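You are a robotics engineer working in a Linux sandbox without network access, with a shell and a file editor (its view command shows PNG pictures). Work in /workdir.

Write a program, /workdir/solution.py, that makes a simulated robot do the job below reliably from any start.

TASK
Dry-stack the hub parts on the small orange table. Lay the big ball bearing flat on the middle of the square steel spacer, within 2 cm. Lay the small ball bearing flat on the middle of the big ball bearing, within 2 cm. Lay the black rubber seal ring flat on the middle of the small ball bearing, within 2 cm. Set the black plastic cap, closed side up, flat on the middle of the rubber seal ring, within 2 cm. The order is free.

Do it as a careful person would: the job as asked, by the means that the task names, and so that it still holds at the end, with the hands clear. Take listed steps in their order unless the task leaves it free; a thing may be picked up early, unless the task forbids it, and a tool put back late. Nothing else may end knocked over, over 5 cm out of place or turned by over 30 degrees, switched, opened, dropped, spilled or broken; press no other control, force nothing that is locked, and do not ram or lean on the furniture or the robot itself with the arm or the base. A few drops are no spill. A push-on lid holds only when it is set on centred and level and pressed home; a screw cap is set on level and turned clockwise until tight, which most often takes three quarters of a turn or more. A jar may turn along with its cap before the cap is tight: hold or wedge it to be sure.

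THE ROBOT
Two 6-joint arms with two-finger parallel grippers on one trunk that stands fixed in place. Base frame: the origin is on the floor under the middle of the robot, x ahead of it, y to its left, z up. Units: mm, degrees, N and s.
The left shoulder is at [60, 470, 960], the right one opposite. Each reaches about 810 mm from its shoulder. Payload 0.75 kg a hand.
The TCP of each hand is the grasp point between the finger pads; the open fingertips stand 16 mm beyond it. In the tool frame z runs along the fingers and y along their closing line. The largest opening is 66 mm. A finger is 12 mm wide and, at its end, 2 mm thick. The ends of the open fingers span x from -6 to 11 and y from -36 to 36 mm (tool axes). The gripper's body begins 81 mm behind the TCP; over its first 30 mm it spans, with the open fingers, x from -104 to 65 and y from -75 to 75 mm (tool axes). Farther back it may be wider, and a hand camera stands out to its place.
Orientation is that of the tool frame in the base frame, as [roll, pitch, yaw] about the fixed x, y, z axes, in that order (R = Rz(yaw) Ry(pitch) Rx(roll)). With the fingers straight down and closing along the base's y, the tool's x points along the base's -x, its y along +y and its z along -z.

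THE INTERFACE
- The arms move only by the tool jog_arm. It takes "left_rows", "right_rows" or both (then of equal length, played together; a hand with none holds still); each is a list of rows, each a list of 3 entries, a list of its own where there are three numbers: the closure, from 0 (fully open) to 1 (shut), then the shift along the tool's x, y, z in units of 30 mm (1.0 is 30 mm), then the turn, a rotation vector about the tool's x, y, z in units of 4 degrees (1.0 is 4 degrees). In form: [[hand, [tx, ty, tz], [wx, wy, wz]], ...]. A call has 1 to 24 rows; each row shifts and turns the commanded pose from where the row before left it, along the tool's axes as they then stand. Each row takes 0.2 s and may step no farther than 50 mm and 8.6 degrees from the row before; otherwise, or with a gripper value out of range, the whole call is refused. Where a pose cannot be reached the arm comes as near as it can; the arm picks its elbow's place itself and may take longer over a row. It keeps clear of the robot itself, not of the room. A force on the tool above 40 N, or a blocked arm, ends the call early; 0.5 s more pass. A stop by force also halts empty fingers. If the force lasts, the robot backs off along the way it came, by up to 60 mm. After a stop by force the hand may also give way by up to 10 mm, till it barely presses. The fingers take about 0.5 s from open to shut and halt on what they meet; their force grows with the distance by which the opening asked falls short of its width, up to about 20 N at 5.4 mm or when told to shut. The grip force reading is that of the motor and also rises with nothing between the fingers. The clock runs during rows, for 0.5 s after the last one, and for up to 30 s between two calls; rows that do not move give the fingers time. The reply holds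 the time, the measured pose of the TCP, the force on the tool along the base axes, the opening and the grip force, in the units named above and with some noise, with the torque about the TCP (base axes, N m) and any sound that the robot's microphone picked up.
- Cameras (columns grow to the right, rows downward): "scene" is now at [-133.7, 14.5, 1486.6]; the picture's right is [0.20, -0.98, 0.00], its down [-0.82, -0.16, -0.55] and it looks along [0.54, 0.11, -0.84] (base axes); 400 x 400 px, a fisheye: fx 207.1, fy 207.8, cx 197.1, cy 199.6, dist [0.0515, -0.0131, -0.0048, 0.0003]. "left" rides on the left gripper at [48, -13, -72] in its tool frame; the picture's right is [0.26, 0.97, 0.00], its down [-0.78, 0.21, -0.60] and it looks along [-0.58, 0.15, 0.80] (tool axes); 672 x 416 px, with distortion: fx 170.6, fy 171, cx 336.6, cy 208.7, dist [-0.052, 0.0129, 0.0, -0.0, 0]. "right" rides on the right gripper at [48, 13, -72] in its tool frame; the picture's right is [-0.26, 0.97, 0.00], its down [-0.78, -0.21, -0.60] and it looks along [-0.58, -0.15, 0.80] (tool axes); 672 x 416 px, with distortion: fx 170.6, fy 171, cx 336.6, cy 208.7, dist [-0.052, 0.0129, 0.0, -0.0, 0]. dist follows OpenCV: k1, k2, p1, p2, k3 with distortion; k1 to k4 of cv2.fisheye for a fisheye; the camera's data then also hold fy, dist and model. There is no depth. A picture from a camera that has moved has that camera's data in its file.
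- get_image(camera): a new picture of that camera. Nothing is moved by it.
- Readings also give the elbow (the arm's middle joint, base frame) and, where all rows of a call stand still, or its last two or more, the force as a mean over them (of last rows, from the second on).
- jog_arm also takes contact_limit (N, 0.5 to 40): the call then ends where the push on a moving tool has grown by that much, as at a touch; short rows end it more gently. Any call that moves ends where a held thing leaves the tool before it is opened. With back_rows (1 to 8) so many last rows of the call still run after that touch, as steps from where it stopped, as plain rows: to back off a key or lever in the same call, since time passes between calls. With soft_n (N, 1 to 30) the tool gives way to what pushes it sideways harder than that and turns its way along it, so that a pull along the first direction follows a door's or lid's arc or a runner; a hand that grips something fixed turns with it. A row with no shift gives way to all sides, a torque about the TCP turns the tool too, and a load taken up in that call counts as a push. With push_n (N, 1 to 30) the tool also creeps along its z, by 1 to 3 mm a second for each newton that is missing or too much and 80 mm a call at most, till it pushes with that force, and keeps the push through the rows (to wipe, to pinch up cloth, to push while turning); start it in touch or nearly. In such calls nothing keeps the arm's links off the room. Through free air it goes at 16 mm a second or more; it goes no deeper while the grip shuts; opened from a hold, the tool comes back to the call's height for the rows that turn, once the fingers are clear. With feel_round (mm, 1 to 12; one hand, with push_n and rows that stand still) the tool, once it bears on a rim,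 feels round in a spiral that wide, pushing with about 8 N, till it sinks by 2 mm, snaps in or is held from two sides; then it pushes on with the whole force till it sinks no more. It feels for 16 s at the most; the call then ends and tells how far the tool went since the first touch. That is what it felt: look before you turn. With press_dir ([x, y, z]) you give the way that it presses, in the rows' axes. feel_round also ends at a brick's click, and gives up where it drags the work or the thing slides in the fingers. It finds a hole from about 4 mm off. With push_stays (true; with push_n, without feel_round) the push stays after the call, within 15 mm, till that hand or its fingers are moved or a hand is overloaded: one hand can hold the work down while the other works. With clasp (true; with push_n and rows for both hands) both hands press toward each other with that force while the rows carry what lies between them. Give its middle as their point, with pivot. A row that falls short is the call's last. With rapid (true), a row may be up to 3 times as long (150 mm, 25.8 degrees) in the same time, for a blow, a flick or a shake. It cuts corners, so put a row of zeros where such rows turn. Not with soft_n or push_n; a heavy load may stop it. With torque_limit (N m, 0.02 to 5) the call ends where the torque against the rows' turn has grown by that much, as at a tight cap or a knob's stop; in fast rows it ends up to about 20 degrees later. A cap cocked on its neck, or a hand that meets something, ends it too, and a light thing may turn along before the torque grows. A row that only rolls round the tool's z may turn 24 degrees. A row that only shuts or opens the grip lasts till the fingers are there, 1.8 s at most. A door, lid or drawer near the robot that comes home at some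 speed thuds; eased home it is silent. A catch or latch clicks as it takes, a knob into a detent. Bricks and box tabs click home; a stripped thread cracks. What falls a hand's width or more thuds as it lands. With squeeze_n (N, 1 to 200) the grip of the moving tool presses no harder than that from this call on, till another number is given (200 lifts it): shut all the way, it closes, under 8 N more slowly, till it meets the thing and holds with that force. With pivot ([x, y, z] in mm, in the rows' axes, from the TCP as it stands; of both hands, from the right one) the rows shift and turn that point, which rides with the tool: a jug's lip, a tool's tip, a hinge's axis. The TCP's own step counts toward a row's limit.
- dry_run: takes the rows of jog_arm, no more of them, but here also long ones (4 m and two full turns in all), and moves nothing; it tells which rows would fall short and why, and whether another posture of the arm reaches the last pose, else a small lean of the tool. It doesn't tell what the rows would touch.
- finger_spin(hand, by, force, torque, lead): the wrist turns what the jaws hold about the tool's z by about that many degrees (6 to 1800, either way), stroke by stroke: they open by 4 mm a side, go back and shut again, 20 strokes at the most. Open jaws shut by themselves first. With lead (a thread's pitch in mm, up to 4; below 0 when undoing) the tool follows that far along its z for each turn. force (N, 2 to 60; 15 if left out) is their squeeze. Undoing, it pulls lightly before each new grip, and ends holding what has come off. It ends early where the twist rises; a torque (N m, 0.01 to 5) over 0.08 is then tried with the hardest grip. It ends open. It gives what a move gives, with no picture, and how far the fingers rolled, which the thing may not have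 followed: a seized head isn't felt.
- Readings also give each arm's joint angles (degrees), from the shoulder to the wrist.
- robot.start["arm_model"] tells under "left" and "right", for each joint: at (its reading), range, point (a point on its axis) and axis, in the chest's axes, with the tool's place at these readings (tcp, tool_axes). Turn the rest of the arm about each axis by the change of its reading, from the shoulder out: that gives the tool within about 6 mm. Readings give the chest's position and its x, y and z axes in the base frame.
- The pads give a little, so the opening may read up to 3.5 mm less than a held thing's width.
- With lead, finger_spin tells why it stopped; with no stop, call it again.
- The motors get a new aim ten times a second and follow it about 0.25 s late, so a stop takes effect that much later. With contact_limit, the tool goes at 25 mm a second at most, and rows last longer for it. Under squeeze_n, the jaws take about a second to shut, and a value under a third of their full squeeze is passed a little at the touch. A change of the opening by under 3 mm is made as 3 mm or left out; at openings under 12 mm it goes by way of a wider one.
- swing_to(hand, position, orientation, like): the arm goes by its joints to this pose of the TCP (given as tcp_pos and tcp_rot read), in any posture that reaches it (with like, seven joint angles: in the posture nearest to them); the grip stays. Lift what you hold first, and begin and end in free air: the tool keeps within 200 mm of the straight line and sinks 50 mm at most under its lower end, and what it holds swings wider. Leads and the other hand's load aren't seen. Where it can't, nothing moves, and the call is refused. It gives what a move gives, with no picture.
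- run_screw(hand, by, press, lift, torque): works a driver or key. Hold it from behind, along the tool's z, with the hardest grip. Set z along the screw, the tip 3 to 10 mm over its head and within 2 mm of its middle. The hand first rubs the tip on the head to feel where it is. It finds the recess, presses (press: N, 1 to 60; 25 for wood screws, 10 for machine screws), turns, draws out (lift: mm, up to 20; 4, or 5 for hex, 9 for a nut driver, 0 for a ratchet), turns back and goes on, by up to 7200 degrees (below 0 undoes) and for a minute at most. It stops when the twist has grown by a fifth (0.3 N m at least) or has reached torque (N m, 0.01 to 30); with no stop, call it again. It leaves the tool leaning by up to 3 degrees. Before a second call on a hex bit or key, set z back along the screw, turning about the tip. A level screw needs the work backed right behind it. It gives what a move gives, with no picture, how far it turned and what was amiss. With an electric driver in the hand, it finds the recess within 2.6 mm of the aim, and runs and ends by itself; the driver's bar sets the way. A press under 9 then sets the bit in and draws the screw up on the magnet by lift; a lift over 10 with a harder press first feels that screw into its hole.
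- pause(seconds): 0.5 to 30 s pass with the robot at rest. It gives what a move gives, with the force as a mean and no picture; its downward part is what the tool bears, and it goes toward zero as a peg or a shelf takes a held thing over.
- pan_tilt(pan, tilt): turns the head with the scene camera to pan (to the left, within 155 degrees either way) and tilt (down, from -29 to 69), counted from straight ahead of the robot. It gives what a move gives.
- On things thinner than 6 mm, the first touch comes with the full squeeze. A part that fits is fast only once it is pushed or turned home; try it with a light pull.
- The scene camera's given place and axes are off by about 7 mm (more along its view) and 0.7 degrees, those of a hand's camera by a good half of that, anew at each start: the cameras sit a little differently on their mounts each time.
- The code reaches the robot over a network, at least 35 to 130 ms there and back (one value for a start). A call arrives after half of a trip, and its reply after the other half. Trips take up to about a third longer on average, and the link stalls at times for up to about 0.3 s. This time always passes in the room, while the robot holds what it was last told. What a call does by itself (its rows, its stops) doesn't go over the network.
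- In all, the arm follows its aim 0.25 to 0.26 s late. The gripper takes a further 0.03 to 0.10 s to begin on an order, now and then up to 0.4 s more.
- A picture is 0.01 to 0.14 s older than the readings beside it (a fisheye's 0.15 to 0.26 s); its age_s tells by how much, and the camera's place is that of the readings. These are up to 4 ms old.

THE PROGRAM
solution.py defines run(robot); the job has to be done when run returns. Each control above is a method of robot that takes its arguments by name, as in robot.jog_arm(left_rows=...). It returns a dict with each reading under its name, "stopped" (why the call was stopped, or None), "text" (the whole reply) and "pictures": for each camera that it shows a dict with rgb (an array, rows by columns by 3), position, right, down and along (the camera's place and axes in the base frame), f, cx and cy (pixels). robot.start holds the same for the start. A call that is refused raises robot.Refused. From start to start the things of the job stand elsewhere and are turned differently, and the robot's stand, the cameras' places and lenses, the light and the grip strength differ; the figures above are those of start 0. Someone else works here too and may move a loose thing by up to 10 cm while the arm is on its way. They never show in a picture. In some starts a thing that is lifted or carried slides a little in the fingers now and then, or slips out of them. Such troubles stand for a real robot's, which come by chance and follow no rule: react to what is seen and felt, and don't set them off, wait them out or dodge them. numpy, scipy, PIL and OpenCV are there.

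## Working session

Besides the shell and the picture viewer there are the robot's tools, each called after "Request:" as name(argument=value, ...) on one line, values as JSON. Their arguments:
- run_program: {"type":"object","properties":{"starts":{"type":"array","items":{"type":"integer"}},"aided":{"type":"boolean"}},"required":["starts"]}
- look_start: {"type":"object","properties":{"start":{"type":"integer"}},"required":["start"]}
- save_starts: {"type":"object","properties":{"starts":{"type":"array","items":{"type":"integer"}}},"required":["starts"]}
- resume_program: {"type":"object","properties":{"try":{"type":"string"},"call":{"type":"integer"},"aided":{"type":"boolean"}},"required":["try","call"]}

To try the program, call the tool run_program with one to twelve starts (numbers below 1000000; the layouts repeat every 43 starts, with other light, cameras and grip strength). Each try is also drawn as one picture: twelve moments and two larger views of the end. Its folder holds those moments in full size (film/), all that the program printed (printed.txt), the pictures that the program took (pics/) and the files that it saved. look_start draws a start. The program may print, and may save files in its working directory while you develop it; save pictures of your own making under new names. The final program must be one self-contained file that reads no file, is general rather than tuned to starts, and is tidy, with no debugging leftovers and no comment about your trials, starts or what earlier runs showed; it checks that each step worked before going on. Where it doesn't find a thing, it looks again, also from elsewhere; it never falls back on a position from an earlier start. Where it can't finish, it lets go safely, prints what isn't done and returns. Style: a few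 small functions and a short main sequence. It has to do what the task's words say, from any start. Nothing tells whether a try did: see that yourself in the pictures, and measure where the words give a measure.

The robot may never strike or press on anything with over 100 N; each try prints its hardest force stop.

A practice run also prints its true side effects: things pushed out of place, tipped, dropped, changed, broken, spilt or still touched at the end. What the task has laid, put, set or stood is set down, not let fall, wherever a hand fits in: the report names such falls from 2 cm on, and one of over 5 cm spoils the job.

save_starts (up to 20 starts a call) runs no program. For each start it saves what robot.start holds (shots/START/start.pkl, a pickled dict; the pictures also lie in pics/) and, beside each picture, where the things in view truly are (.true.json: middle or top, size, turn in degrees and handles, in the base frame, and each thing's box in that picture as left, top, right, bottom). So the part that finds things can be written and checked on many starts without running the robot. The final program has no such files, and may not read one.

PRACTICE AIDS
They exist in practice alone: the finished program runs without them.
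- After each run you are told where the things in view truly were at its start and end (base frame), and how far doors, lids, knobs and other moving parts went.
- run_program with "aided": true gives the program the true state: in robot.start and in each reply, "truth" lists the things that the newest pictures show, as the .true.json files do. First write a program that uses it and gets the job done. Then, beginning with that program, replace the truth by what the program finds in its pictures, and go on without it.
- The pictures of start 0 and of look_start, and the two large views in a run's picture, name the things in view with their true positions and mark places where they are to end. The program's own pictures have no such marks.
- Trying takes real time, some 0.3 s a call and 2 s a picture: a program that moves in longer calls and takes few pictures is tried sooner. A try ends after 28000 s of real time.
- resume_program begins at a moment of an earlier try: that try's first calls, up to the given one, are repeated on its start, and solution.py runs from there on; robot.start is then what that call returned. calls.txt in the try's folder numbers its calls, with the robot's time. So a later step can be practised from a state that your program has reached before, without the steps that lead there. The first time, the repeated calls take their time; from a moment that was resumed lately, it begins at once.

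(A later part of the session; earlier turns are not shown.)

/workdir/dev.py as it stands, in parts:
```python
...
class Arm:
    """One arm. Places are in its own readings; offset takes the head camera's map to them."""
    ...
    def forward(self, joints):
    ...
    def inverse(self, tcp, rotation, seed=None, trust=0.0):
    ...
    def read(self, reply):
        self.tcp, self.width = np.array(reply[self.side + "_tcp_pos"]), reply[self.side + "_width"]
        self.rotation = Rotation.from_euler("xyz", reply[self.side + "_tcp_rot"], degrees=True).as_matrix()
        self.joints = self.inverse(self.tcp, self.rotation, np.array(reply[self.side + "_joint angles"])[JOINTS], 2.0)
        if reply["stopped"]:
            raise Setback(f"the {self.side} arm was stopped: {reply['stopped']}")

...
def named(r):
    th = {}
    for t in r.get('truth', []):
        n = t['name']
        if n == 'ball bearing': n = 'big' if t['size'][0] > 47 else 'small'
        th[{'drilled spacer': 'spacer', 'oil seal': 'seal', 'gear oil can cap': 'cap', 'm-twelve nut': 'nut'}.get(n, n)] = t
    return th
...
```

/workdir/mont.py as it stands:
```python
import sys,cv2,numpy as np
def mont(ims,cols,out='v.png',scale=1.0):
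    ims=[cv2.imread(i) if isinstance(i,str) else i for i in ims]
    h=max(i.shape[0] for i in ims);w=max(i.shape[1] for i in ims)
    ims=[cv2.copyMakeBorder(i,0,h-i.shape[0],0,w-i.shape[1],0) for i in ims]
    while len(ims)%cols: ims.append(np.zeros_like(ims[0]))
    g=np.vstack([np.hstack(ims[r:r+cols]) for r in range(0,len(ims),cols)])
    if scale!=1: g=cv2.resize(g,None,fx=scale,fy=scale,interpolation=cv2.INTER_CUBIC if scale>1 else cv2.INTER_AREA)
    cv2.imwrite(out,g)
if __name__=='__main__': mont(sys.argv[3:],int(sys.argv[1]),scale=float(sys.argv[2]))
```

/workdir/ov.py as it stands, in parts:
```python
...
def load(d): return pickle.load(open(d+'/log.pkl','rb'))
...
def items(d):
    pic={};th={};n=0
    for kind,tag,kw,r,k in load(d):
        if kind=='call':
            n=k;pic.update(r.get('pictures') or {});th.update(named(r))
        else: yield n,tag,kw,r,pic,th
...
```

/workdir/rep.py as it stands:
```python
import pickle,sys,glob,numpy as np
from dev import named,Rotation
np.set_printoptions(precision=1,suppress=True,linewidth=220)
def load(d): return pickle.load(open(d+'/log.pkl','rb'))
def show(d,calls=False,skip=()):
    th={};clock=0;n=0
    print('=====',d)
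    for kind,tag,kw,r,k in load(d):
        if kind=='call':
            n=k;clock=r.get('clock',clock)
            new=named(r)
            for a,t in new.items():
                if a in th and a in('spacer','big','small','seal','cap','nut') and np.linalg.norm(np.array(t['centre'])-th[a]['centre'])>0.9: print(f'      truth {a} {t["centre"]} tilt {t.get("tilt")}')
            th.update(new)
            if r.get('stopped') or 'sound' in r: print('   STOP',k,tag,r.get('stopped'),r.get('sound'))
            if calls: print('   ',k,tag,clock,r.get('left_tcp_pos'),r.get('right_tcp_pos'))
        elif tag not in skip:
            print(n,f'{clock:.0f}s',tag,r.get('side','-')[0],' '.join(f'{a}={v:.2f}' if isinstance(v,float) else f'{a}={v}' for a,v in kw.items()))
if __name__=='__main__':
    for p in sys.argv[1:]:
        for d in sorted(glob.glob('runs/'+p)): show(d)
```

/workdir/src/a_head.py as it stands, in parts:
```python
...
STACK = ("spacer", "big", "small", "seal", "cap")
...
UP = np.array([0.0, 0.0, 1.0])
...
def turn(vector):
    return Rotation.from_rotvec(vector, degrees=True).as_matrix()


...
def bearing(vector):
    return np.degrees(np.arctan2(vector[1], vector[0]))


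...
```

View /workdir/v.png

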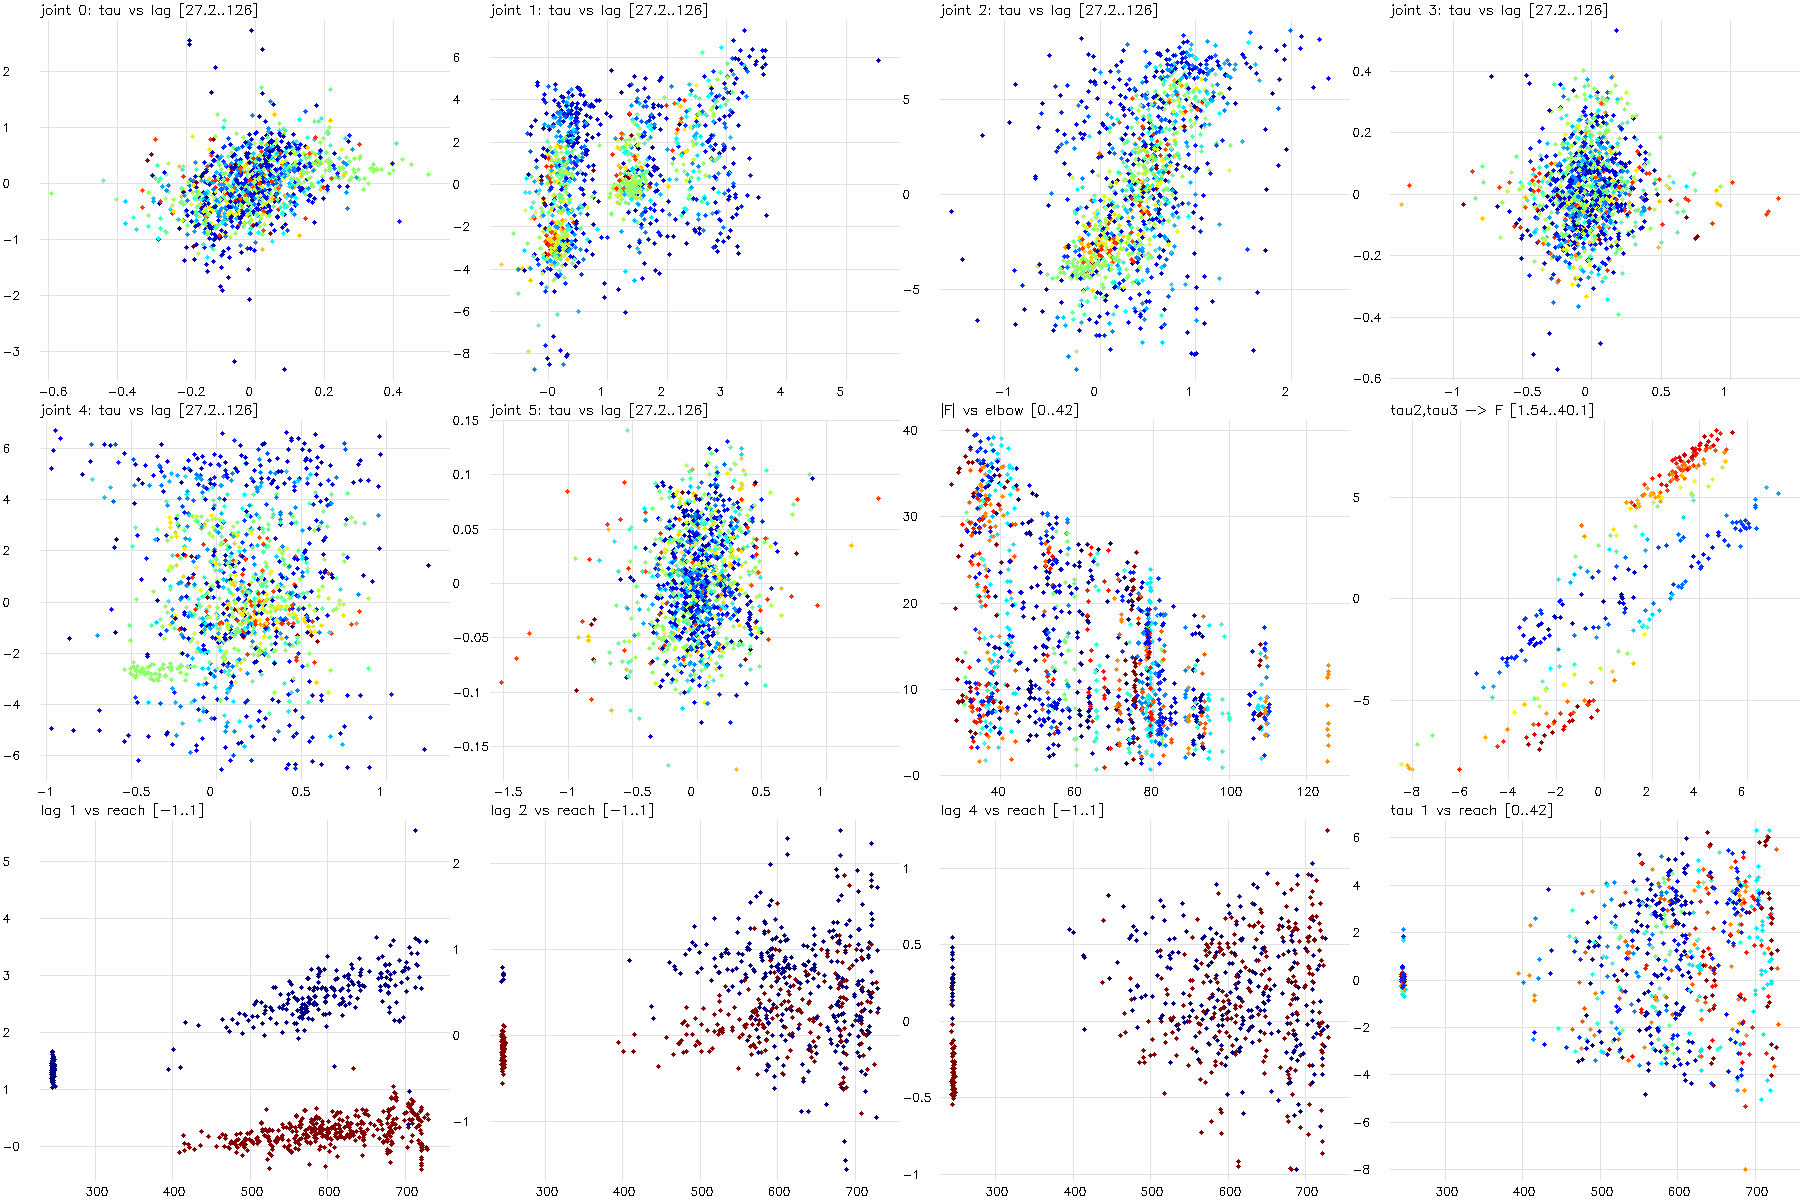

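```bash
cd /workdir; cat > t11.py <<'E'
from ov import *
np.set_printoptions(precision=2,suppress=True,linewidth=220,formatter={'float':lambda x:f'{x:6.2f}'})
class R: pass
def series(d):
    L=load(d); r0=R(); r0.start=L[0][3]; A={s:Arm(r0,s) for s in('left','right')}; ok={s:False for s in A}
    for kind,tag,kw,r,k in L[1:]:
        if kind=='note': yield tag,None; continue
        if tag not in('jog_arm','swing_to'): continue
        s=kw.get('hand') or ('left' if 'left_rows' in kw else 'right'); a=A[s]
        q0=a.joints
        try: a.read(r); st=False
        except Setback: st=True
        if tag=='swing_to': a.command=np.array(kw['position']),Rotation.from_euler('xyz',kw['orientation'],degrees=True).as_matrix(); ok[s]=True
        else:
            p,Rm=a.command
            for c,t,w in kw[s+'_rows']: p=p+Rm@np.array(t)*30; Rm=Rm@turn(np.array(w)*4)
            a.command=p,Rm
        if st: ok[s]=False
        if not ok[s]: continue
        qc=a.inverse(*a.command,a.joints); w=a.tcp-200*a.rotation[:,2]
        J=a.forward(a.joints)[2]; Jw=np.degrees(J[:3])+np.cross(J[3:].T,w-a.tcp).T
        tau=Jw.T@np.array(r[s+'_wrist_force'])/1000
        yield tag,dict(k=k,s=s,q=a.joints,dq=a.joints-q0,lag=a.joints-qc,tau=tau[:3],F=np.linalg.norm(r[s+'_wrist_force']),M=r[s+'_wrist_torque'])
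if __name__=='__main__':
  for tag,x in series('runs/'+sys.argv[1]):
    if x is None: print('      #',tag)
    else: print(f"{x['k']:3d} {tag[:3]} {x['s'][0]} el{x['q'][2]:4.0f} dq",x['dq'],'lag',x['lag'],'tau',x['tau'],f"F{x['F']:3.0f}")
E
python3 t11.py 008_start31 | head -110
```

```text
  2 swi l el  79 dq [-31.91 -17.30  15.22   0.17   0.55 -31.81] lag [  0.14   1.34  -0.07   0.19  -0.14   0.19] tau [  0.07   2.28  -1.34] F 15
  5 swi r el  79 dq [-45.09 -30.49  33.47   0.11  -4.73 -44.91] lag [  0.02   1.36  -0.34   0.11   0.35   0.27] tau [  0.12   1.85  -1.87] F 17
      # choose
  9 swi l el  72 dq [ 45.56  34.91  -7.33  -0.20 -80.06 -11.31] lag [ -0.18   0.15   1.12   0.10   0.26  -0.03] tau [ -0.19  -2.32   1.49] F 18
 10 jog l el  72 dq [  0.01   0.04  -0.03   0.00  -0.07   0.00] lag [ -0.17   0.19   1.09   0.10   0.18  -0.03] tau [ -0.40  -2.27   1.55] F 18
      # measure
      # plan
 12 jog l el  72 dq [  0.00   0.00   0.00   0.00   0.00   0.00] lag [ -0.17   0.19   1.09   0.10   0.18  -0.03] tau [ -0.11  -2.44   1.55] F 19
 13 jog l el  70 dq [ -0.06   4.77  -1.64   2.81   2.20  -1.10] lag [  0.15   0.34   0.81  -0.09  -0.11   0.21] tau [  0.54  -1.62   2.20] F 20
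      # measure
      # aim
 15 jog l el  71 dq [ -0.00   3.42   0.83  -0.40  -0.80   0.02] lag [ -0.02   0.37   0.29  -0.03  -0.06   0.03] tau [ -0.35  -1.18   0.14] F  5
 16 jog l el  71 dq [ -0.02   0.15  -0.13  -0.01   0.12  -0.02] lag [ -0.04   0.10   1.21  -0.23  -0.49   0.04] tau [ -0.21  -2.71   0.51] F 13
 17 jog l el  71 dq [  0.02  -0.01  -0.13  -0.09   0.37   0.01] lag [  0.02   1.49   0.51  -0.14   0.22   0.04] tau [ -0.40   0.67   2.31] F 13
      # down
 18 jog l el  71 dq [  0.00   0.01  -0.03   0.20  -0.21  -0.01] lag [  0.02   1.50   0.48   0.06   0.00   0.03] tau [ -0.29   0.70  -0.83] F  8
      # grip
 20 jog l el  70 dq [ -0.00  -2.57  -0.05  -0.12   0.50  -0.02] lag [  0.00   2.98   0.59  -0.18   0.35   0.01] tau [ -0.37   4.48   0.89] F 12
      # lifted
 22 jog l el  39 dq [-15.75  14.72 -31.70  -0.51  15.30   0.91] lag [ -0.01   0.23   1.58   0.04  -0.37  -0.18] tau [  0.07  -0.77   1.70] F 29
 23 jog l el  37 dq [  0.24   0.12  -1.51  -0.07   0.68   0.32] lag [ -0.02   2.81   0.39  -0.15   0.62   0.14] tau [ -0.08   4.19   0.28] F 27
      # measure
      # aim
 25 jog l el  38 dq [ -0.04   4.61   0.91  -0.11  -1.20  -0.02] lag [  0.12   0.33   0.99  -0.32  -0.97   0.39] tau [  0.31  -3.06  -3.43] F 28
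 26 jog l el  37 dq [ -0.03   0.28  -0.81   0.00   1.10  -0.02] lag [  0.13   0.36   1.04  -0.33  -0.32   0.46] tau [  0.16  -1.74   1.27] F 31
      # lower
 27 jog l el  37 dq [ -0.00   0.16  -0.29  -0.00   0.13   0.00] lag [  0.10   0.19   0.51  -0.33  -0.01   0.46] tau [  0.36  -3.70   0.11] F 29
      # lower
 28 jog l el  37 dq [  0.02   0.05  -0.27   0.00   0.51   0.01] lag [  0.01   1.78   0.44  -0.05   0.24   0.06] tau [  0.56   1.09   0.28] F  4
      # set
 30 jog l el  37 dq [  0.02  -0.00   0.01  -0.11   0.01   0.03] lag [  0.03   1.78   0.45  -0.16   0.25   0.09] tau [ -0.19   0.89   0.25] F  3
 31 jog l el  37 dq [  0.03  -4.63  -0.11   0.09   0.20  -0.01] lag [  0.02   2.68   0.60   0.04  -0.07   0.04] tau [ -0.27   3.89   1.08] F 14
      # measure
      # placed
 33 jog l el  36 dq [  0.04  -3.12  -0.80   0.01   0.82  -0.00] lag [  0.04   3.04  -0.09  -0.04   0.55   0.05] tau [  0.65   3.69   0.50] F 21
 34 swi l el  78 dq [-29.99 -52.99  42.44  -1.65  60.31  11.11] lag [  0.12   1.25  -0.15   0.07  -0.38  -0.20] tau [  0.07   2.21  -1.05] F 13
      # choose
 36 swi l el  89 dq [ 23.06  23.01  10.74   3.07 -87.33 -13.09] lag [ -0.08   0.15   0.12  -0.17   0.36   0.21] tau [ -0.41  -2.05  -1.93] F  7
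 37 jog l el  89 dq [ -0.00   0.01   0.01  -0.00  -0.10  -0.00] lag [ -0.08   0.16   0.13  -0.17   0.26   0.21] tau [ -0.28  -2.00  -1.87] F  6
      # measure
      # plan
 39 jog l el  89 dq [ -0.00   0.03   0.09   0.00  -0.20   0.02] lag [ -0.08   0.19   0.21  -0.17   0.06   0.23] tau [  0.01  -1.99  -1.98] F  7
 40 jog l el  89 dq [ -0.05   4.44   0.16   0.58  -0.02  -0.24] lag [  0.08   0.15   0.30   0.05  -0.24   0.20] tau [  0.66  -1.28  -0.67] F  3
      # measure
      # aim
 42 jog l el  89 dq [ -0.03   4.13   0.11  -0.19  -0.01  -0.08] lag [  0.08   0.28   0.47  -0.07   0.11   0.16] tau [  0.25  -1.86   0.16] F  7
 43 jog l el  89 dq [  0.01   0.39  -0.22   0.00   0.20   0.00] lag [  0.06   0.22   0.70  -0.12   0.42  -0.05] tau [  0.30  -2.77   0.74] F 13
 44 jog l el  89 dq [  0.00   0.04  -0.06  -0.09   0.42   0.01] lag [ -0.00   1.46   0.63  -0.12   0.30   0.05] tau [  0.03   1.09   0.34] F  3
      # down
 45 jog l el  89 dq [ -0.01  -0.01  -0.00   0.11  -0.30   0.01] lag [ -0.02   1.44   0.63  -0.01   0.00   0.06] tau [ -0.08   0.75  -0.78] F  6
      # grip
 47 jog l el  89 dq [  0.02  -3.10  -0.03   0.08   0.37  -0.03] lag [  0.02   2.49   0.66   0.05   0.25   0.01] tau [  0.07   4.57   1.65] F 10
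      # lifted
 49 jog l el  41 dq [  6.83  25.55 -48.54  -1.56  22.55   2.12] lag [ -0.12   0.61   0.69  -0.05   0.26  -0.06] tau [ -0.50  -1.55   1.71] F 32
 50 jog l el  41 dq [  0.02  -0.28   0.28   0.27  -0.32  -0.50] lag [ -0.09   3.02   0.32   0.17   0.46  -0.15] tau [ -0.53   4.98  -0.23] F 36
      # measure
      # aim
 52 jog l el  41 dq [ -0.02   3.25  -0.06   0.01  -0.45  -0.02] lag [ -0.15   0.48   1.05   0.35  -0.09  -0.54] tau [  0.16  -1.55   1.55] F 30
 53 jog l el  40 dq [ -0.00   0.82  -1.06  -0.50   0.61   0.69] lag [ -0.18   0.95   0.16   0.13   0.26  -0.17] tau [  0.02  -1.92  -2.13] F 16
      # lower
 54 jog l el  40 dq [  0.05  -0.27   0.56  -0.01  -0.43  -0.08] lag [ -0.13   2.88   0.08  -0.18   0.15   0.24] tau [ -0.63   3.84  -0.77] F 36
      # lower
 55 jog l el  40 dq [  0.01  -0.04   0.15   0.00  -0.27  -0.00] lag [ -0.01   1.71   0.80   0.09  -0.07  -0.16] tau [ -0.21   0.87  -0.15] F  8
      # set
 57 jog l el  40 dq [ -0.01  -0.01   0.01  -0.09   0.01  -0.01] lag [ -0.02   1.71   0.80  -0.00  -0.06  -0.17] tau [  0.45   0.55   0.58] F  4
 58 jog l el  40 dq [  0.05  -4.36  -0.41  -0.10   0.09   0.00] lag [  0.03   2.80   0.24  -0.01   0.29  -0.16] tau [ -0.11   3.70  -0.44] F 31
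      # measure
      # placed
 60 jog l el  40 dq [  0.01  -3.25  -0.31  -0.12   0.04  -0.01] lag [ -0.01   2.96   0.34  -0.03   0.24  -0.17] tau [ -0.19   3.87   2.23] F  8
 61 swi l el  78 dq [-29.74 -50.27  38.58  -1.68  64.89  11.64] lag [  0.30   1.30  -0.23   0.03  -0.20  -0.02] tau [ -0.03   2.30  -1.06] F 14
      # choose
 63 swi l el 109 dq [ 51.69   7.08  30.81   4.19 -93.62 -14.33] lag [ -0.08   0.10  -0.06  -0.42   0.56   0.54] tau [  0.07  -2.11  -2.15] F  7
 64 jog l el 109 dq [  0.01   0.02   0.14   0.82  -0.17  -0.78] lag [ -0.07   0.12   0.08   0.39   0.39  -0.24] tau [  0.19  -2.17  -2.24] F  8
      # measure
      # plan
 66 jog l el 109 dq [  0.03   0.00   0.01  -0.51  -0.10   0.18] lag [ -0.05   0.12   0.10  -0.12   0.29  -0.06] tau [ -0.51  -2.22  -2.27] F  8
 67 jog l el 109 dq [ -0.18   5.89   0.14   1.09  -0.41  -0.61] lag [  0.04   0.24   0.09   0.34   0.15  -0.17] tau [  0.14  -1.77  -1.22] F  5
      # measure
      # aim
 69 jog l el 110 dq [  0.21   4.62   0.11  -1.47   0.19   1.42] lag [  0.02   0.12   0.17  -0.56   0.03   0.55] tau [ -0.39  -1.54  -1.76] F  6
 70 jog l el 110 dq [ -0.02   0.59   0.03   0.15  -0.27  -0.14] lag [  0.17   0.11   0.63  -0.42  -0.14   0.73] tau [  0.57  -1.50   1.11] F  9
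      # lower
 71 jog l el 110 dq [  0.00   0.13  -0.05   0.13   0.06  -0.29] lag [  0.17  -0.22   0.71  -0.29  -0.18   0.44] tau [  0.28  -3.42   0.77] F 14
      # lower
 72 jog l el 110 dq [  0.05  -0.00  -0.01  -0.40  -0.00   0.31] lag [  0.03   1.23   0.56  -0.38   0.16   0.27] tau [  0.04   1.11   2.08] F  7
      # down
 73 jog l el 109 dq [ -0.03  -0.03  -0.04   0.57  -0.28  -0.52] lag [ -0.01   1.20   0.52   0.20  -0.12  -0.25] tau [  0.28   0.46  -0.78] F  5
      # grip
 75 jog l el 109 dq [  0.08  -3.76   0.01   0.16   0.09  -0.25] lag [  0.06   1.99   0.58   0.18   0.25  -0.29] tau [ -0.15   3.36   1.93] F  9
      # lifted
 77 jog l el  36 dq [-22.11  41.35 -73.32  -2.22  32.59   3.07] lag [  0.12  -0.28   2.39   0.17  -0.97  -0.28] tau [  0.30  -2.49   0.87] F 33
 78 jog l el  35 dq [ -0.02   0.70  -1.18  -0.30   0.91   0.31] lag [  0.13   0.10   1.63   0.12  -0.48  -0.17] tau [ -0.25  -2.17   0.97] F 33
      # measure
      # aim
 80 jog l el  34 dq [ -0.09   3.22  -1.10   0.01   0.91   0.01] lag [  0.10   0.39   0.97   0.19   0.06  -0.12] tau [  0.30  -1.74   1.09] F 33
 81 jog l el  35 dq [  0.00  -0.18   1.07  -0.09  -1.04   0.01] lag [ -0.01   1.87   0.64   0.14  -0.26  -0.11] tau [ -0.24   1.38  -1.41] F 34
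      # lower
 82 jog l el  35 dq [  0.00   0.20  -0.33  -0.11   0.17  -0.02] lag [  0.00  -0.00   1.29   0.07  -0.46  -0.13] tau [  0.61  -3.19   0.29] F 31
      # lower
 83 jog l el  35 dq [ -0.01   0.02  -0.02   0.09  -0.05   0.00] lag [ -0.02   1.56   0.63   0.27   0.04  -0.14] tau [  0.73   0.07  -0.01] F  2
      # set
 85 jog l el  35 dq [ -0.00   0.00  -0.01   0.09  -0.01  -0.02] lag [ -0.02   1.56   0.62   0.36   0.03  -0.15] tau [ -0.24   0.83  -0.60] F 17
 86 jog l el  35 dq [  0.04  -4.57   0.52  -0.19  -0.49   0.04] lag [  0.04   2.34   1.17  -0.01  -0.40  -0.10] tau [  0.07   3.42  -0.38] F 34
      # measure
      # placed
 88 jog l el  35 dq [  0.02  -3.26   0.02   0.00   0.04  -0.02] lag [  0.01   2.54   0.68   0.18   0.13  -0.16] tau [ -0.00   3.46  -0.49] F 36
 89 swi l el  79 dq [-29.84 -51.48  43.38  -1.85  61.54  11.12] lag [  0.16   1.42  -0.24   0.08  -0.28  -0.30] tau [  0.29   2.39  -1.19] F 15
      # choose
 91 swi l el 126 dq [ 46.35  -9.43  47.31 -18.45 -96.24  15.18] lag [ -0.31   1.35  -0.08   0.75   0.60  -0.82] tau [  0.16   1.84  -2.02] F 13
 92 jog l el 126 dq [  0.01   0.00   0.03   0.01  -0.04   0.02] lag [ -0.30   1.35  -0.05   0.76   0.56  -0.80] tau [  0.24   1.89  -1.68] F 12
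```

```bash
cd /workdir; cat > t12.py <<'E'
# held part's true offset from the hand over time (in tool axes), from truth and readings
from ov import *
class R: pass
for d in sorted(glob.glob('runs/'+sys.argv[1])):
    L=load(d);last=None;held=None;out=''
    for kind,tag,kw,r,k in L:
        if kind=='call':
            if 'left_tcp_pos' in r: last=r
            if held and held[0] in named(r) and 'left_tcp_pos' in r:
                t=named(r)[held[0]];s=held[1]
                Rm=held[2]@Rotation.from_euler('xyz',last[s+'_tcp_rot'],degrees=True).as_matrix()
                v=Rm.T@(np.array(t['centre'])-last[s+'_tcp_pos'])
                if v0 is None: v0=v
                out+=f" {k}:({(v-v0)[0]:.0f},{(v-v0)[2]:.0f}|t{t.get('tilt')} w{last[s+'_width']:.1f})"
        else:
            if tag=='choose': name=kw['name']
            if tag=='plan': tilt=kw['tilt']
            if tag=='grip': held=(name,r['side'],np.eye(3));v0=None;out=f"{d[5:]} {name} t{tilt} w{kw['width']}"
            if tag in('set','setback') and held: print(out,tag);held=None
E
python3 t12.py '008*' | cut -c1-330
```

```text
008_start11 big t28 w51.3 20:(0,0|t4 w51.3) 22:(0,-1|t6 w51.3) 23:(1,-1|t6 w51.3) 25:(-0,-1|t0 w51.3) 26:(0,-1|t0 w51.3) 27:(0,-1|t0 w51.3) 28:(0,-1|t0 w51.3) set
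008_start11 small t28 w40.5 47:(0,0|t3 w40.5) 49:(-1,-0|t4 w40.5) 50:(-1,-0|t4 w40.5) 52:(-1,-1|t4 w40.5) 54:(-1,-1|t0 w40.5) 55:(-1,-0|t0 w40.5) 56:(-1,-0|t0 w40.5) 57:(-0,-1|t0 w40.5) set
008_start11 seal t28 w41.4 80:(0,0|t3 w41.4) 82:(0,3|t7 w41.1) 83:(0,2|t7 w41.1) 85:(-0,2|t5 w41.1) 86:(-0,1|t3 w41.1) 87:(-0,1|t0 w41.1) 88:(-1,0|t0 w41.4) 89:(-2,-0|t0 w41.4) set
008_start11 cap t28 w38.4 108:(0,0|t4 w38.4) 110:(-1,-0|t4 w38.1) 111:(-1,-0|t4 w38.1) 113:(-1,-0|t4 w38.1) 115:(-1,-0|t1 w38.1) 116:(-1,-0|t0 w38.1) 117:(-1,-1|t0 w38.1) 118:(-1,-1|t0 w38.1) set
008_start13 big t40 w49.8 20:(0,0|t2 w49.8) setback
008_start15 big t50 w50.7 22:(0,0|t3 w50.7) 24:(-2,-0|t5 w50.7) 25:(-1,-0|t5 w50.7) 27:(-1,-1|t5 w50.7) 29:(-1,-0|t2 w50.7) 30:(-0,-1|t1 w50.7) 31:(-1,-1|t1 w50.7) 32:(-1,-1|t1 w50.7) set
008_start15 small t52 w39.8 51:(0,0|t2 w39.8) 53:(-1,-2|t3 w39.8) 54:(-1,-1|t3 w39.8) setback
008_start15 small t52 w39.8 77:(0,0|t2 w39.8) 79:(-0,-1|t3 w39.8) 80:(-1,-1|t3 w39.8) 82:(-1,-1|t3 w39.8) setback
008_start15 small t52 w39.8 107:(0,0|t2 w39.8) 109:(-1,-1|t3 w39.8) 110:(-1,-1|t3 w39.8) 112:(-1,-1|t0 w39.8) 113:(-1,-1|t0 w39.8) 114:(-1,-1|t0 w39.8) 115:(-1,-1|t0 w39.8) 116:(-1,-1|t0 w39.8) set
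008_start15 seal t54 w41.1 137:(0,0|t4 w41.1) 139:(1,-1|t4 w41.1) 140:(1,-0|t4 w41.1) 142:(-0,0|t1 w41.1) 143:(-0,-0|t0 w41.1) 144:(-0,-0|t0 w41.1) 145:(0,-1|t0 w41.1) set
008_start15 cap t54 w38.4 166:(0,0|t2 w38.4) 168:(-1,-2|t3 w38.4) 169:(-1,-1|t3 w38.4) setback
008_start15 cap t54 w38.4 192:(0,0|t2 w38.4) 194:(-1,-1|t3 w38.4) 195:(-1,-1|t4 w38.4) 197:(-1,-1|t1 w38.4) 198:(-2,-1|t0 w38.4) 199:(-1,-2|t0 w38.4) 200:(-1,-2|t0 w38.4) set
008_start18 big t28 w51.0 20:(0,0|t4 w51.0) 22:(-1,-2|t5 w51.0) 23:(-1,-2|t6 w51.0) 25:(-1,-1|t0 w51.0) 26:(-1,-1|t0 w51.0) 27:(-1,-1|t0 w51.0) 28:(-1,-1|t0 w51.0) set
008_start18 small t28 w40.9 47:(0,0|t3 w40.9) 49:(-1,-0|t5 w40.9) 50:(-1,-0|t5 w40.9) 52:(-1,-0|t1 w40.9) 53:(-1,-0|t1 w40.9) 54:(-1,0|t0 w40.9) 55:(-1,0|t0 w40.9) 56:(-1,-0|t0 w40.9) set
008_start18 seal t32 w41.6 77:(0,0|t2 w41.6) 79:(1,-2|t4 w41.6) 80:(1,-2|t4 w41.6) 82:(1,-2|t4 w41.6) 84:(2,-2|t0 w41.6) 85:(1,-2|t0 w41.6) 86:(1,-1|t0 w41.6) 87:(1,-2|t0 w41.6) set
008_start18 cap t40 w38.5 108:(0,0|t2 w38.5) 110:(1,-1|t5 w38.5) 111:(1,-1|t5 w38.5) 113:(1,-1|t4 w38.5) 115:(1,-1|t1 w38.5) 116:(1,-0|t0 w38.5) 117:(1,-0|t0 w38.5) 118:(1,-0|t0 w38.5) set
008_start21 big t28 w50.0 20:(0,0|t3 w50.0) 22:(1,-1|t5 w50.0) 23:(1,-1|t5 w50.0) 25:(1,-1|t5 w50.0) 27:(2,-1|t5 w50.0) 29:(2,-1|t5 w50.0) 31:(1,-2|t5 w50.0) 33:(1,-1|t0 w50.0) 34:(1,-0|t0 w50.0) 35:(1,-0|t0 w50.0) 36:(2,-0|t0 w50.0) set
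008_start21 small t28 w40.0 55:(0,0|t2 w40.0) 57:(1,-1|t4 w40.0) 58:(2,-1|t4 w40.0) 60:(2,-1|t4 w40.0) 62:(2,-0|t0 w40.0) 63:(2,-0|t0 w40.0) 64:(3,-0|t0 w40.0) 65:(3,-0|t0 w40.0) 66:(2,-0|t0 w40.0) set
008_start3 big t28 w51.3 20:(0,0|t4 w51.3) 22:(1,0|t5 w51.3) 23:(1,-1|t6 w51.3) 25:(1,-0|t6 w51.3) 27:(1,1|t1 w51.3) 28:(1,0|t0 w51.3) 29:(1,1|t0 w51.3) 30:(1,1|t0 w51.3) set
008_start3 small t28 w40.8 49:(0,0|t3 w40.8) 51:(1,1|t4 w40.8) 52:(2,1|t4 w40.8) 54:(2,1|t0 w40.8) 55:(2,1|t1 w40.8) 56:(2,1|t0 w40.8) 57:(2,1|t0 w40.8) set
008_start3 seal t38 w41.3 77:(0,0|t2 w41.3) 79:(-2,-1|t5 w41.3) 80:(-2,-1|t4 w41.3) 82:(-2,-1|t4 w41.3) 84:(-2,0|t0 w41.3) 85:(-2,-0|t0 w41.3) 86:(-1,0|t0 w41.6) 87:(-1,-0|t0 w41.3) 88:(-1,-1|t0 w41.3) set
008_start3 cap t48 w38.6 109:(0,0|t3 w38.6) 111:(-0,-0|t4 w38.6) 112:(-0,0|t3 w38.6) 114:(-1,0|t4 w38.6) 116:(-1,1|t1 w38.6) 117:(-1,-0|t1 w38.6) 118:(-1,0|t1 w38.6) 119:(-0,-0|t0 w38.6) 120:(-1,-0|t0 w38.6) set
008_start3 cap t28 w0.3 setback
008_start3 cap t28 w38.3 164:(0,0|t3 w38.3) 166:(-0,-1|t4 w38.3) 167:(-1,-1|t4 w38.3) 169:(-0,-1|t0 w38.3) 170:(-0,-0|t0 w38.3) 171:(-1,-3|t0 w38.3) 172:(-1,-4|t0 w38.3) 173:(-2,-4|t0 w38.3) set
008_start31 big t42 w50.2 20:(0,0|t2 w50.2) 22:(-0,-0|t4 w50.2) 23:(0,1|t5 w50.2) 25:(0,-0|t0 w50.0) 26:(0,-0|t0 w50.0) 27:(-0,0|t0 w50.0) 28:(0,-0|t0 w50.0) set
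008_start31 small t44 w40.9 47:(0,0|t3 w40.9) 49:(0,0|t3 w40.9) 50:(0,-0|t4 w40.9) 52:(0,-1|t1 w40.9) 53:(0,-1|t0 w40.9) 54:(0,-1|t0 w40.9) 55:(0,-1|t0 w40.9) set
008_start31 seal t44 w41.2 75:(0,0|t4 w41.2) 77:(0,1|t3 w41.2) 78:(-0,1|t3 w41.2) 80:(0,1|t1 w41.2) 81:(-0,1|t0 w41.2) 82:(-1,1|t0 w41.2) 83:(-0,1|t0 w41.2) set
008_start31 cap t46 w38.5 104:(0,0|t4 w38.5) 106:(-1,-1|t3 w38.5) 107:(0,-0|t3 w38.5) 109:(-0,-1|t0 w38.5) 110:(-0,-1|t0 w38.5) 111:(-0,-1|t0 w38.5) 112:(0,-1|t0 w38.5) set
008_start33 big t28 w51.0 24:(0,0|t3 w51.0) 26:(2,-1|t4 w51.0) 27:(2,-1|t5 w51.0) 29:(2,-1|t5 w51.0) 31:(2,1|t1 w51.0) 32:(2,0|t0 w51.0) 33:(2,0|t0 w51.0) 34:(2,-0|t0 w51.0) set
008_start33 small t30 w41.0 53:(0,0|t3 w41.0) 55:(0,-1|t3 w41.0) 56:(1,-2|t3 w41.0) 58:(0,-1|t1 w41.0) 59:(0,-1|t1 w41.0) 60:(-0,-1|t0 w41.0) 61:(1,-2|t0 w41.0) 62:(0,-2|t0 w41.0) set
008_start33 seal t28 w41.5 86:(0,0|t3 w41.5) 88:(-2,1|t4 w41.5) 89:(-2,-0|t4 w41.5) 91:(-2,0|t4 w41.5) 93:(-2,1|t0 w41.5) 94:(-2,0|t0 w41.5) 95:(-2,1|t0 w41.5) 96:(-2,1|t0 w41.5) 97:(-2,0|t0 w41.5) set
008_start33 cap t52 w38.2 116:(0,0|t2 w38.2) 118:(-0,-1|t5 w38.2) 119:(0,-2|t5 w38.2) 121:(1,-2|t4 w38.2) 123:(0,-1|t1 w38.2) 124:(0,-1|t1 w38.2) 125:(0,-1|t1 w38.2) 126:(0,-1|t0 w38.2) set
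008_start36 big t32 w51.5 22:(0,0|t2 w51.5) 24:(-0,1|t5 w51.5) 25:(-0,0|t5 w51.5) 27:(-1,1|t1 w51.5) 28:(-1,1|t1 w51.5) 29:(-1,1|t0 w51.5) 30:(-0,0|t1 w51.5) set
008_start36 small t50 w41.1 49:(0,0|t2 w41.1) 51:(1,2|t4 w41.1) 52:(0,2|t4 w41.1) 54:(0,2|t3 w41.1) 56:(1,2|t0 w41.1) 57:(1,3|t0 w41.1) 58:(1,2|t0 w41.1) 59:(0,2|t0 w41.1) set
008_start36 seal t50 w0.0 setback
008_start36 seal t48 w41.3 101:(0,0|t3 w41.3) 103:(3,7|t5 w41.3) 104:(3,6|t5 w41.3) 106:(3,6|t4 w41.3) 108:(3,6|t4 w41.3) 110:(3,6|t1 w41.3) 111:(2,6|t0 w41.3) 112:(2,6|t0 w41.3) 113:(2,6|t0 w41.3) set
008_start36 cap t52 w38.7 136:(0,0|t3 w38.7) 138:(-1,-1|t4 w38.7) 139:(-0,-1|t4 w38.7) 141:(-0,-0|t1 w38.7) 142:(-0,-1|t0 w38.7) 143:(-0,-1|t0 w38.5) 144:(-0,-1|t0 w38.5) set
008_start42 big t54 w50.8 20:(0,0|t2 w50.8) 22:(2,4|t1 w49.7) 23:(3,4|t0 w49.7) 25:(2,5|t1 w49.7) 27:(2,4|t4 w49.7) 28:(2,4|t3 w49.7) 29:(2,3|t0 w49.7) 30:(2,3|t0 w49.7) 31:(2,5|t0 w49.7) set
008_start42 small t54 w40.2 52:(0,0|t4 w40.2) 54:(-0,-0|t3 w39.9) 55:(0,-0|t2 w39.9) 57:(2,0|t0 w39.9) 58:(2,0|t0 w39.9) 59:(2,1|t0 w39.9) 60:(1,1|t0 w39.9) set
008_start42 seal t54 w41.3 82:(0,0|t2 w41.3) 84:(2,-2|t6 w41.3) 85:(2,-2|t5 w41.3) 87:(3,-2|t4 w41.3) 89:(1,-1|t5 w41.3) setback
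008_start42 seal t54 w40.9 114:(0,0|t2 w40.9) 116:(1,-1|t6 w40.9) 117:(2,-2|t6 w40.9) 119:(1,-1|t6 w40.9) 121:(2,-1|t1 w40.9) 122:(1,-1|t0 w40.9) 123:(1,-1|t0 w40.9) 124:(1,-1|t0 w40.9) set
008_start5 big t28 w51.1 24:(0,0|t3 w51.1) 26:(-1,0|t5 w51.1) 27:(-1,1|t5 w51.1) 29:(-1,0|t5 w51.1) 31:(-2,1|t1 w51.1) 32:(-1,-0|t0 w51.1) 33:(-1,-0|t0 w51.1) 34:(-2,-0|t0 w51.1) set
008_start5 small t28 w40.7 53:(0,0|t4 w40.7) 55:(1,0|t4 w40.7) 56:(1,0|t4 w40.7) 58:(0,1|t3 w40.7) 60:(1,-1|t0 w40.7) 61:(0,-0|t0 w40.7) 62:(0,-0|t0 w40.5) 63:(0,-0|t0 w40.5) set
008_start5 seal t32 w41.4 83:(0,0|t2 w41.4) 85:(-1,1|t4 w41.4) 86:(-1,1|t4 w41.4) 88:(-1,1|t4 w41.4) 90:(-2,-0|t0 w41.4) 91:(-2,0|t1 w41.4) 92:(-1,0|t1 w41.4) 93:(-2,-0|t0 w41.4) 94:(-1,0|t0 w41.4) set
008_start5 cap t28 w38.2 115:(0,0|t3 w38.2) 117:(-0,-1|t3 w38.2) 118:(-0,-0|t3 w38.2) 120:(-1,-1|t1 w38.2) 121:(0,-0|t1 w38.2) 122:(-1,-1|t0 w38.2) 123:(-1,-1|t0 w38.4) 124:(-0,-1|t0 w38.2) set
008_start7 big t40 w50.2 20:(0,0|t4 w50.2) 22:(-0,0|t4 w50.2) 23:(-0,0|t5 w50.2) 25:(-1,-0|t0 w50.2) 26:(-1,-0|t0 w50.2) 27:(-1,0|t0 w50.2) 28:(-1,-0|t0 w50.2) set
008_start7 small t42 w40.8 47:(0,0|t2 w40.8) 49:(-1,2|t3 w40.8) 50:(-1,1|t3 w40.8) 52:(-1,1|t1 w40.8) 53:(-1,1|t0 w40.8) 54:(-2,1|t0 w40.8) 55:(-1,1|t0 w40.8) set
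008_start7 seal t44 w41.4 75:(0,0|t3 w41.4) 77:(0,-1|t4 w41.4) 78:(1,-1|t3 w41.4) setback
008_start7 seal t44 w41.4 102:(0,0|t3 w41.4) 104:(0,-0|t3 w41.4) 105:(0,-1|t4 w41.4) 107:(0,-1|t1 w41.4) 108:(0,-1|t0 w41.4) 109:(-1,-1|t0 w41.4) 110:(-0,-1|t0 w41.4) set
008_start7 cap t54 w38.8 131:(0,0|t3 w38.8) 133:(-0,-0|t4 w38.8) 134:(0,0|t3 w38.8) 136:(-0,0|t4 w38.8) 138:(1,1|t3 w38.8) setback
```

```bash
cd /workdir; python3 rep.py 008_start3 | sed -n '/name=cap/,$p' | head -40; python3 rep.py 008_start36 | sed -n '/name=seal/,$p' | head -40
```

```text
95 107s choose r name=cap costs=[inf 4.9]
98 110s measure r name=cap guess=[ 573. -106.  985.] foot=[ 568.2 -106.1  985.5] tilt=[3.1 2.  0. ] match=0.83
98 110s plan r cost=4.80 heading=34.94 tilt=48 offset=[-1.  -6.2  0.5] skew=[-3.6  0.2  0. ]
101 114s measure r name=cap guess=[ 572.  -112.2  985.5] foot=[ 574.7 -111.5  985.1] tilt=[-0.2  0.8  0. ] match=0.89
101 114s aim r miss=3.73
103 115s measure r name=cap guess=[ 574.9 -111.5  985.2] foot=[ 574.8 -111.1  985. ] tilt=[-0.5  0.5  0. ] match=0.85
103 115s aim r miss=0.43
106 120s down r err=[-0.6  0.6  0.1]
      truth cap [572.0, -105.0, 993.0] tilt 0
108 122s grip r width=38.60
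      truth cap [569.0, -106.0, 1026.0] tilt 3
110 124s lifted r width=38.60
      truth cap [487.0, 70.0, 1086.0] tilt 4
      truth cap [488.0, 69.0, 1087.0] tilt 3
113 128s measure r name=seal guess=[ 494.    71.  1032.6] foot=[ 493.    70.9 1034.1] tilt=[-0.7 -0.4  0. ] match=0.68
113 128s aim r miss=2.70
      truth cap [486.0, 70.0, 1094.0] tilt 4
115 130s measure r name=seal guess=[ 492.7   71.5 1034.2] foot=[ 493.1   71.9 1033.7] tilt=[-0.4 -0.6  0. ] match=0.70
115 130s aim r miss=0.73
      truth cap [490.0, 78.0, 1053.0] tilt 1
      truth cap [490.0, 76.0, 1052.0] tilt 1
117 133s lower r depth=0 dz=2.92
      truth seal [492.0, 76.0, 1037.0] tilt 0
      truth cap [490.0, 77.0, 1048.0] tilt 1
118 135s lower r depth=4 dz=-0.58
      truth seal [493.0, 76.0, 1037.0] tilt 0
      truth cap [491.0, 77.0, 1048.0] tilt 0
119 136s lower r depth=8 dz=-0.78
      truth small [492.0, 77.0, 1025.0] tilt 0
      truth seal [493.0, 77.0, 1037.0] tilt 0
      truth cap [491.0, 78.0, 1048.0] tilt 0
121 137s set r err=[ 2.2  0.2 -1.1] width=38.60
      truth seal [493.0, 77.0, 1036.0] tilt 0
      truth cap [492.0, 78.0, 1048.0] tilt 0
124 140s measure r name=cap guess=[ 492.6   72.3 1040.7] foot=[ 492.6   74.9 1040.5] tilt=[0.3 0.4 0. ] match=0.61
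124 140s placed r off=[ 2.1  1.4 -0.2]
   STOP 125 jog_arm stopped in row 3 (right hand): the force on the tool passed its limit at 40 N (the readings are from after the stop); the commanded pose is now the measured one None
126 142s setback r why=the right arm was stopped: stopped in row 3 (right hand): the force on the tool passed its limit at 40 N (the readings are from after the stop); the commanded pose is now the measured one width=65.60
131 148s choose l name=cap costs=[5.5 9.2]
134 150s measure l name=cap guess=[ 493.3   77.3 1037.8] foot=[ 484.9   82.4 1046.2] tilt=[ 0.1 -0.2  0. ] match=0.65
66 69s choose l name=seal costs=[12.9  inf]
69 72s measure l name=seal guess=[624.8  82.3 985.9] foot=[630.2  81.4 984.7] tilt=[-0.9 -0.1  0. ] match=0.97
69 72s plan l cost=13.03 heading=-71.70 tilt=50 offset=[-2.  -6.5 -0.9] skew=[-6.3  1.   0. ]
72 75s measure l name=seal guess=[630.   82.5 984.6] foot=[630.4  83.5 982.1] tilt=[-0.6 -0.5  0. ] match=0.95
72 75s aim l miss=0.92
74 78s lower l depth=0 dz=3.30
75 79s lower l depth=4 dz=-1.40
76 80s lower l depth=8 dz=2.90
77 81s down l err=[ 4.5  0.6 15.7]
79 86s grip l width=0.00
80 86s setback l why=the fingers missed the seal ring width=0.00
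85 92s choose l name=seal costs=[13. inf]
88 95s measure l name=seal guess=[630.  84. 982.] foot=[630.6  83.1 982.8] tilt=[-0.1 -0.2  0. ] match=0.96
88 95s plan l cost=12.99 heading=-71.64 tilt=48 offset=[-1.7 -5.8 -2.8] skew=[-6.2  1.7  0. ]
91 98s measure l name=seal guess=[630.3  83.2 982.7] foot=[630.   83.8 982.2] tilt=[-0.3 -0.1  0. ] match=0.97
91 98s aim l miss=1.54
93 99s measure l name=seal guess=[629.9  84.  982.2] foot=[629.5  83.9 982. ] tilt=[-0. -0.  0.] match=0.93
93 99s aim l miss=0.97
95 102s lower l depth=0 dz=1.35
96 103s lower l depth=4 dz=-1.05
97 104s lower l depth=8 dz=-1.05
98 105s down l err=[ 3.1  0.5 -1.1]
      truth seal [635.0, 90.0, 989.0] tilt 0
100 108s grip l width=41.30
      truth seal [633.0, 91.0, 1017.0] tilt 3
102 110s lifted l width=41.30
      truth seal [552.0, 50.0, 1077.0] tilt 5
      truth seal [555.0, 51.0, 1072.0] tilt 5
105 114s measure l name=small guess=[ 551.4   39.  1013.5] foot=[ 547.1   38.4 1019.3] tilt=[0.7 0.2 0. ] match=0.87
105 114s aim l miss=5.55
      truth seal [551.0, 51.0, 1079.0] tilt 4
107 115s measure l name=small guess=[ 547.2   37.8 1019.4] foot=[ 546.8   37.7 1019.4] tilt=[0.4 0.1 0. ] match=0.88
107 115s aim l miss=3.18
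      truth seal [549.0, 49.0, 1077.0] tilt 4
109 116s measure l name=small guess=[ 546.9   37.3 1019.5] foot=[ 546.1   37.4 1020. ] tilt=[0.5 0.2 0. ] match=0.92
109 116s aim l miss=0.94
      truth seal [550.0, 46.0, 1043.0] tilt 1
      truth small [555.0, 44.0, 1025.0] tilt 0
      truth seal [552.0, 45.0, 1037.0] tilt 0
111 119s lower l depth=0 dz=-0.51
```

```bash
cd /workdir; cat > t13.py <<'E'
from ov import *
for d in sorted(glob.glob('runs/'+sys.argv[1])):
    out=d[5:].ljust(15)
    for n,tag,kw,st,pic,th in items(d):
        if tag=='choose': name=kw['name']
        if tag=='plan': tilt=kw['tilt']
        if tag=='set': err=kw['err']
        if tag=='placed':
            base=STACK[STACK.index(name)-1]; c=np.array(th[name]['centre']);Z=turn(UP*bearing(c-[60,470 if st['side']=='left' else -470,0]))
            e=Z.T@(c-th[base]['centre'])
            out+=f"| {name[:3]} t{tilt} true({e[0]:3.0f},{e[1]:3.0f}) seen({kw['off'][0]:3.0f},{kw['off'][1]:3.0f}) arm({err[0]:3.0f},{err[1]:3.0f},{err[2]:3.0f})"
    print(out)
E
python3 t13.py '00[78]*'; python3 t11.py 008_start36 | awk '$1>=68 && $1<=80'
```

```text
007_start0     | big t28 true( -8, -2) seen( -1, -0) arm( -0, -0,  1)| sma t28 true( -0,  2) seen(  0,  2) arm(  1,  1, -0)| sea t28 true( -2,  2) seen( -0,  1) arm( -0,  1, -1)| cap t28 true( -1, -1) seen( -2, -1) arm(  0, -1,  0)
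007_start2     | big t28 true(  1,  1) seen(  1,  0) arm(  0, -0,  4)| sma t28 true(  2,  1) seen(  2,  1) arm(  1,  0,  1)| sea t28 true( -1,  1) seen(  1,  1) arm(  1,  0, -2)| cap t30 true(  1, -1) seen(-11,  2) arm(  1, -1,  0)
008_start11    | big t28 true(  1,  0) seen(  0, -0) arm(  0, -0,  1)| sma t28 true( -1, -1) seen(  1, -0) arm(  1, -1, -1)| sea t28 true(  1, -1) seen(  3, -0) arm(  2, -1, -2)| cap t28 true(  2, -1) seen(  0, -0) arm(  2, -1, -0)
008_start13    
008_start15    | big t50 true(  0,  0) seen( -1,  1) arm(  1, -0,  1)| sma t52 true(  2,  3) seen(  3,  2) arm(  1,  2, -0)| sea t54 true(  1, -0) seen( -1, -0) arm(  2, -1,  0)| cap t54 true( -2, -0) seen(  2,  0) arm(  1, -0, -0)
008_start18    | big t28 true(  6,  0) seen(  2,  1) arm(  2,  1,  4)| sma t28 true(  0,  1) seen(  0,  1) arm(  0,  0, -0)| sea t32 true( -1,  1) seen(  0,  0) arm(  1,  0, -1)| cap t40 true( -1,  1) seen(  1,  0) arm( -1,  0,  0)
008_start21    | big t28 true( -1,  1) seen( -1,  0) arm( -0, -0,  0)| sma t28 true(  1, -0) seen(  1,  0) arm(  2,  0,  0)
008_start3     | big t28 true(  2, -1) seen(  1, -1) arm(  1, -0,  1)| sma t28 true(  1,  1) seen(  2,  1) arm(  2,  1, -1)| sea t38 true(  1,  1) seen(  1,  1) arm(  2,  1, -1)| cap t48 true(  0,  1) seen(  2,  1) arm(  2,  0, -1)| cap t28 true(  1, -1) seen(  7, -1) arm(  3, -0,  1)
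008_start31    | big t42 true( -1, -1) seen( -1, -0) arm( -0, -0, -1)| sma t44 true(  1,  1) seen(  1,  1) arm(  2,  1,  0)| sea t44 true( -2,  1) seen(  1,  1) arm(  1,  0, -1)| cap t46 true(  0,  0) seen( -1, -0) arm(  0, -0,  0)
008_start33    | big t28 true(  2, -1) seen(  1, -1) arm(  1, -1,  3)| sma t30 true(  3, -1) seen(  4, -1) arm(  2, -1,  4)| sea t28 true(  1, -1) seen(  2,  0) arm(  2,  0,  4)| cap t52 true(  1,  1) seen(  1,  0) arm(  1,  0,  1)
008_start36    | big t32 true(  2, -2) seen(  1, -3) arm(  1, -1,  4)| sma t50 true( -1, -2) seen( -1, -2) arm(  0, -1, -1)| sea t48 true( -3, -1) seen( -1,  1) arm( -1,  0, -1)| cap t52 true(  1, -1) seen( -1,  0) arm( -0, -1,  1)
008_start42    | big t54 true(  6,  1) seen(  4,  1) arm(  2,  0,  5)| sma t54 true( -0,  1) seen(  0,  2) arm(  1,  0,  1)| sea t54 true(  0,  0) seen(  0, -0) arm(  0,  0,  3)
008_start5     | big t28 true(  4, -2) seen(  2, -1) arm(  1,  0,  5)| sma t28 true(  1,  1) seen(  1,  1) arm(  1,  0,  1)| sea t32 true(  0,  0) seen(  1,  0) arm(  3,  1, -4)| cap t28 true(  1,  0) seen( -1, -0) arm(  1,  1,  2)
008_start7     | big t40 true(  1,  1) seen(  0,  0) arm(  1, -0,  4)| sma t42 true(  1, -1) seen(  1,  0) arm(  1,  0, -0)| sea t44 true( -1,  0) seen(  0, -0) arm( -0, -0, -1)
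 68 jog l el  33 dq [ -0.01   0.05  -0.12   0.02  -0.05  -0.08] lag [ -0.13   0.49   0.44  -0.39   0.62   0.41] tau [ -0.16  -3.16   0.05] F 29
 70 jog l el  33 dq [  0.00  -0.01  -0.01   0.39  -0.44  -0.62] lag [ -0.13   0.47   0.43  -0.00   0.18  -0.21] tau [  0.07  -2.32  -1.11] F  4
 71 jog l el  34 dq [ -3.01   5.29   0.69  11.41  -0.86 -12.70] lag [  0.27   0.18   0.62  -0.45  -0.24   0.42] tau [  0.04  -2.45  -1.48] F  6
 73 jog l el  35 dq [ -0.31   2.88   1.29   1.41  -0.69  -1.90] lag [  0.18   0.69  -0.54  -0.47   0.39   0.42] tau [  0.56  -3.32  -1.24] F  9
 74 jog l el  35 dq [  0.17   0.04   0.33   0.08  -0.29   0.10] lag [ -0.06   3.04  -0.63  -0.54   0.43   0.62] tau [ -0.41   3.40  -0.16] F 30
 75 jog l el  35 dq [ -0.15   0.59  -0.01   0.72  -0.60  -0.98] lag [  0.17   0.94  -0.63   0.18  -0.16  -0.36] tau [ -0.33  -3.89  -2.23] F  8
 76 jog l el  35 dq [  0.05  -0.03  -0.81  -0.50   0.59   0.60] lag [ -0.10   2.47  -1.44  -0.13   0.45   0.12] tau [ -0.30   0.37  -0.79] F 16
 77 jog l el  33 dq [  0.01  -0.02  -1.99  -0.40   0.64   0.59] lag [  0.04   1.71  -1.56  -0.72   0.90   0.90] tau [ -0.21  -1.91  -0.95] F  3
 78 jog l el  34 dq [ -0.01  -0.00   1.18   0.41  -0.75  -0.48] lag [  0.03   1.71  -0.38  -0.32   0.15   0.41] tau [ -0.42  -1.00   0.09] F 10
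```

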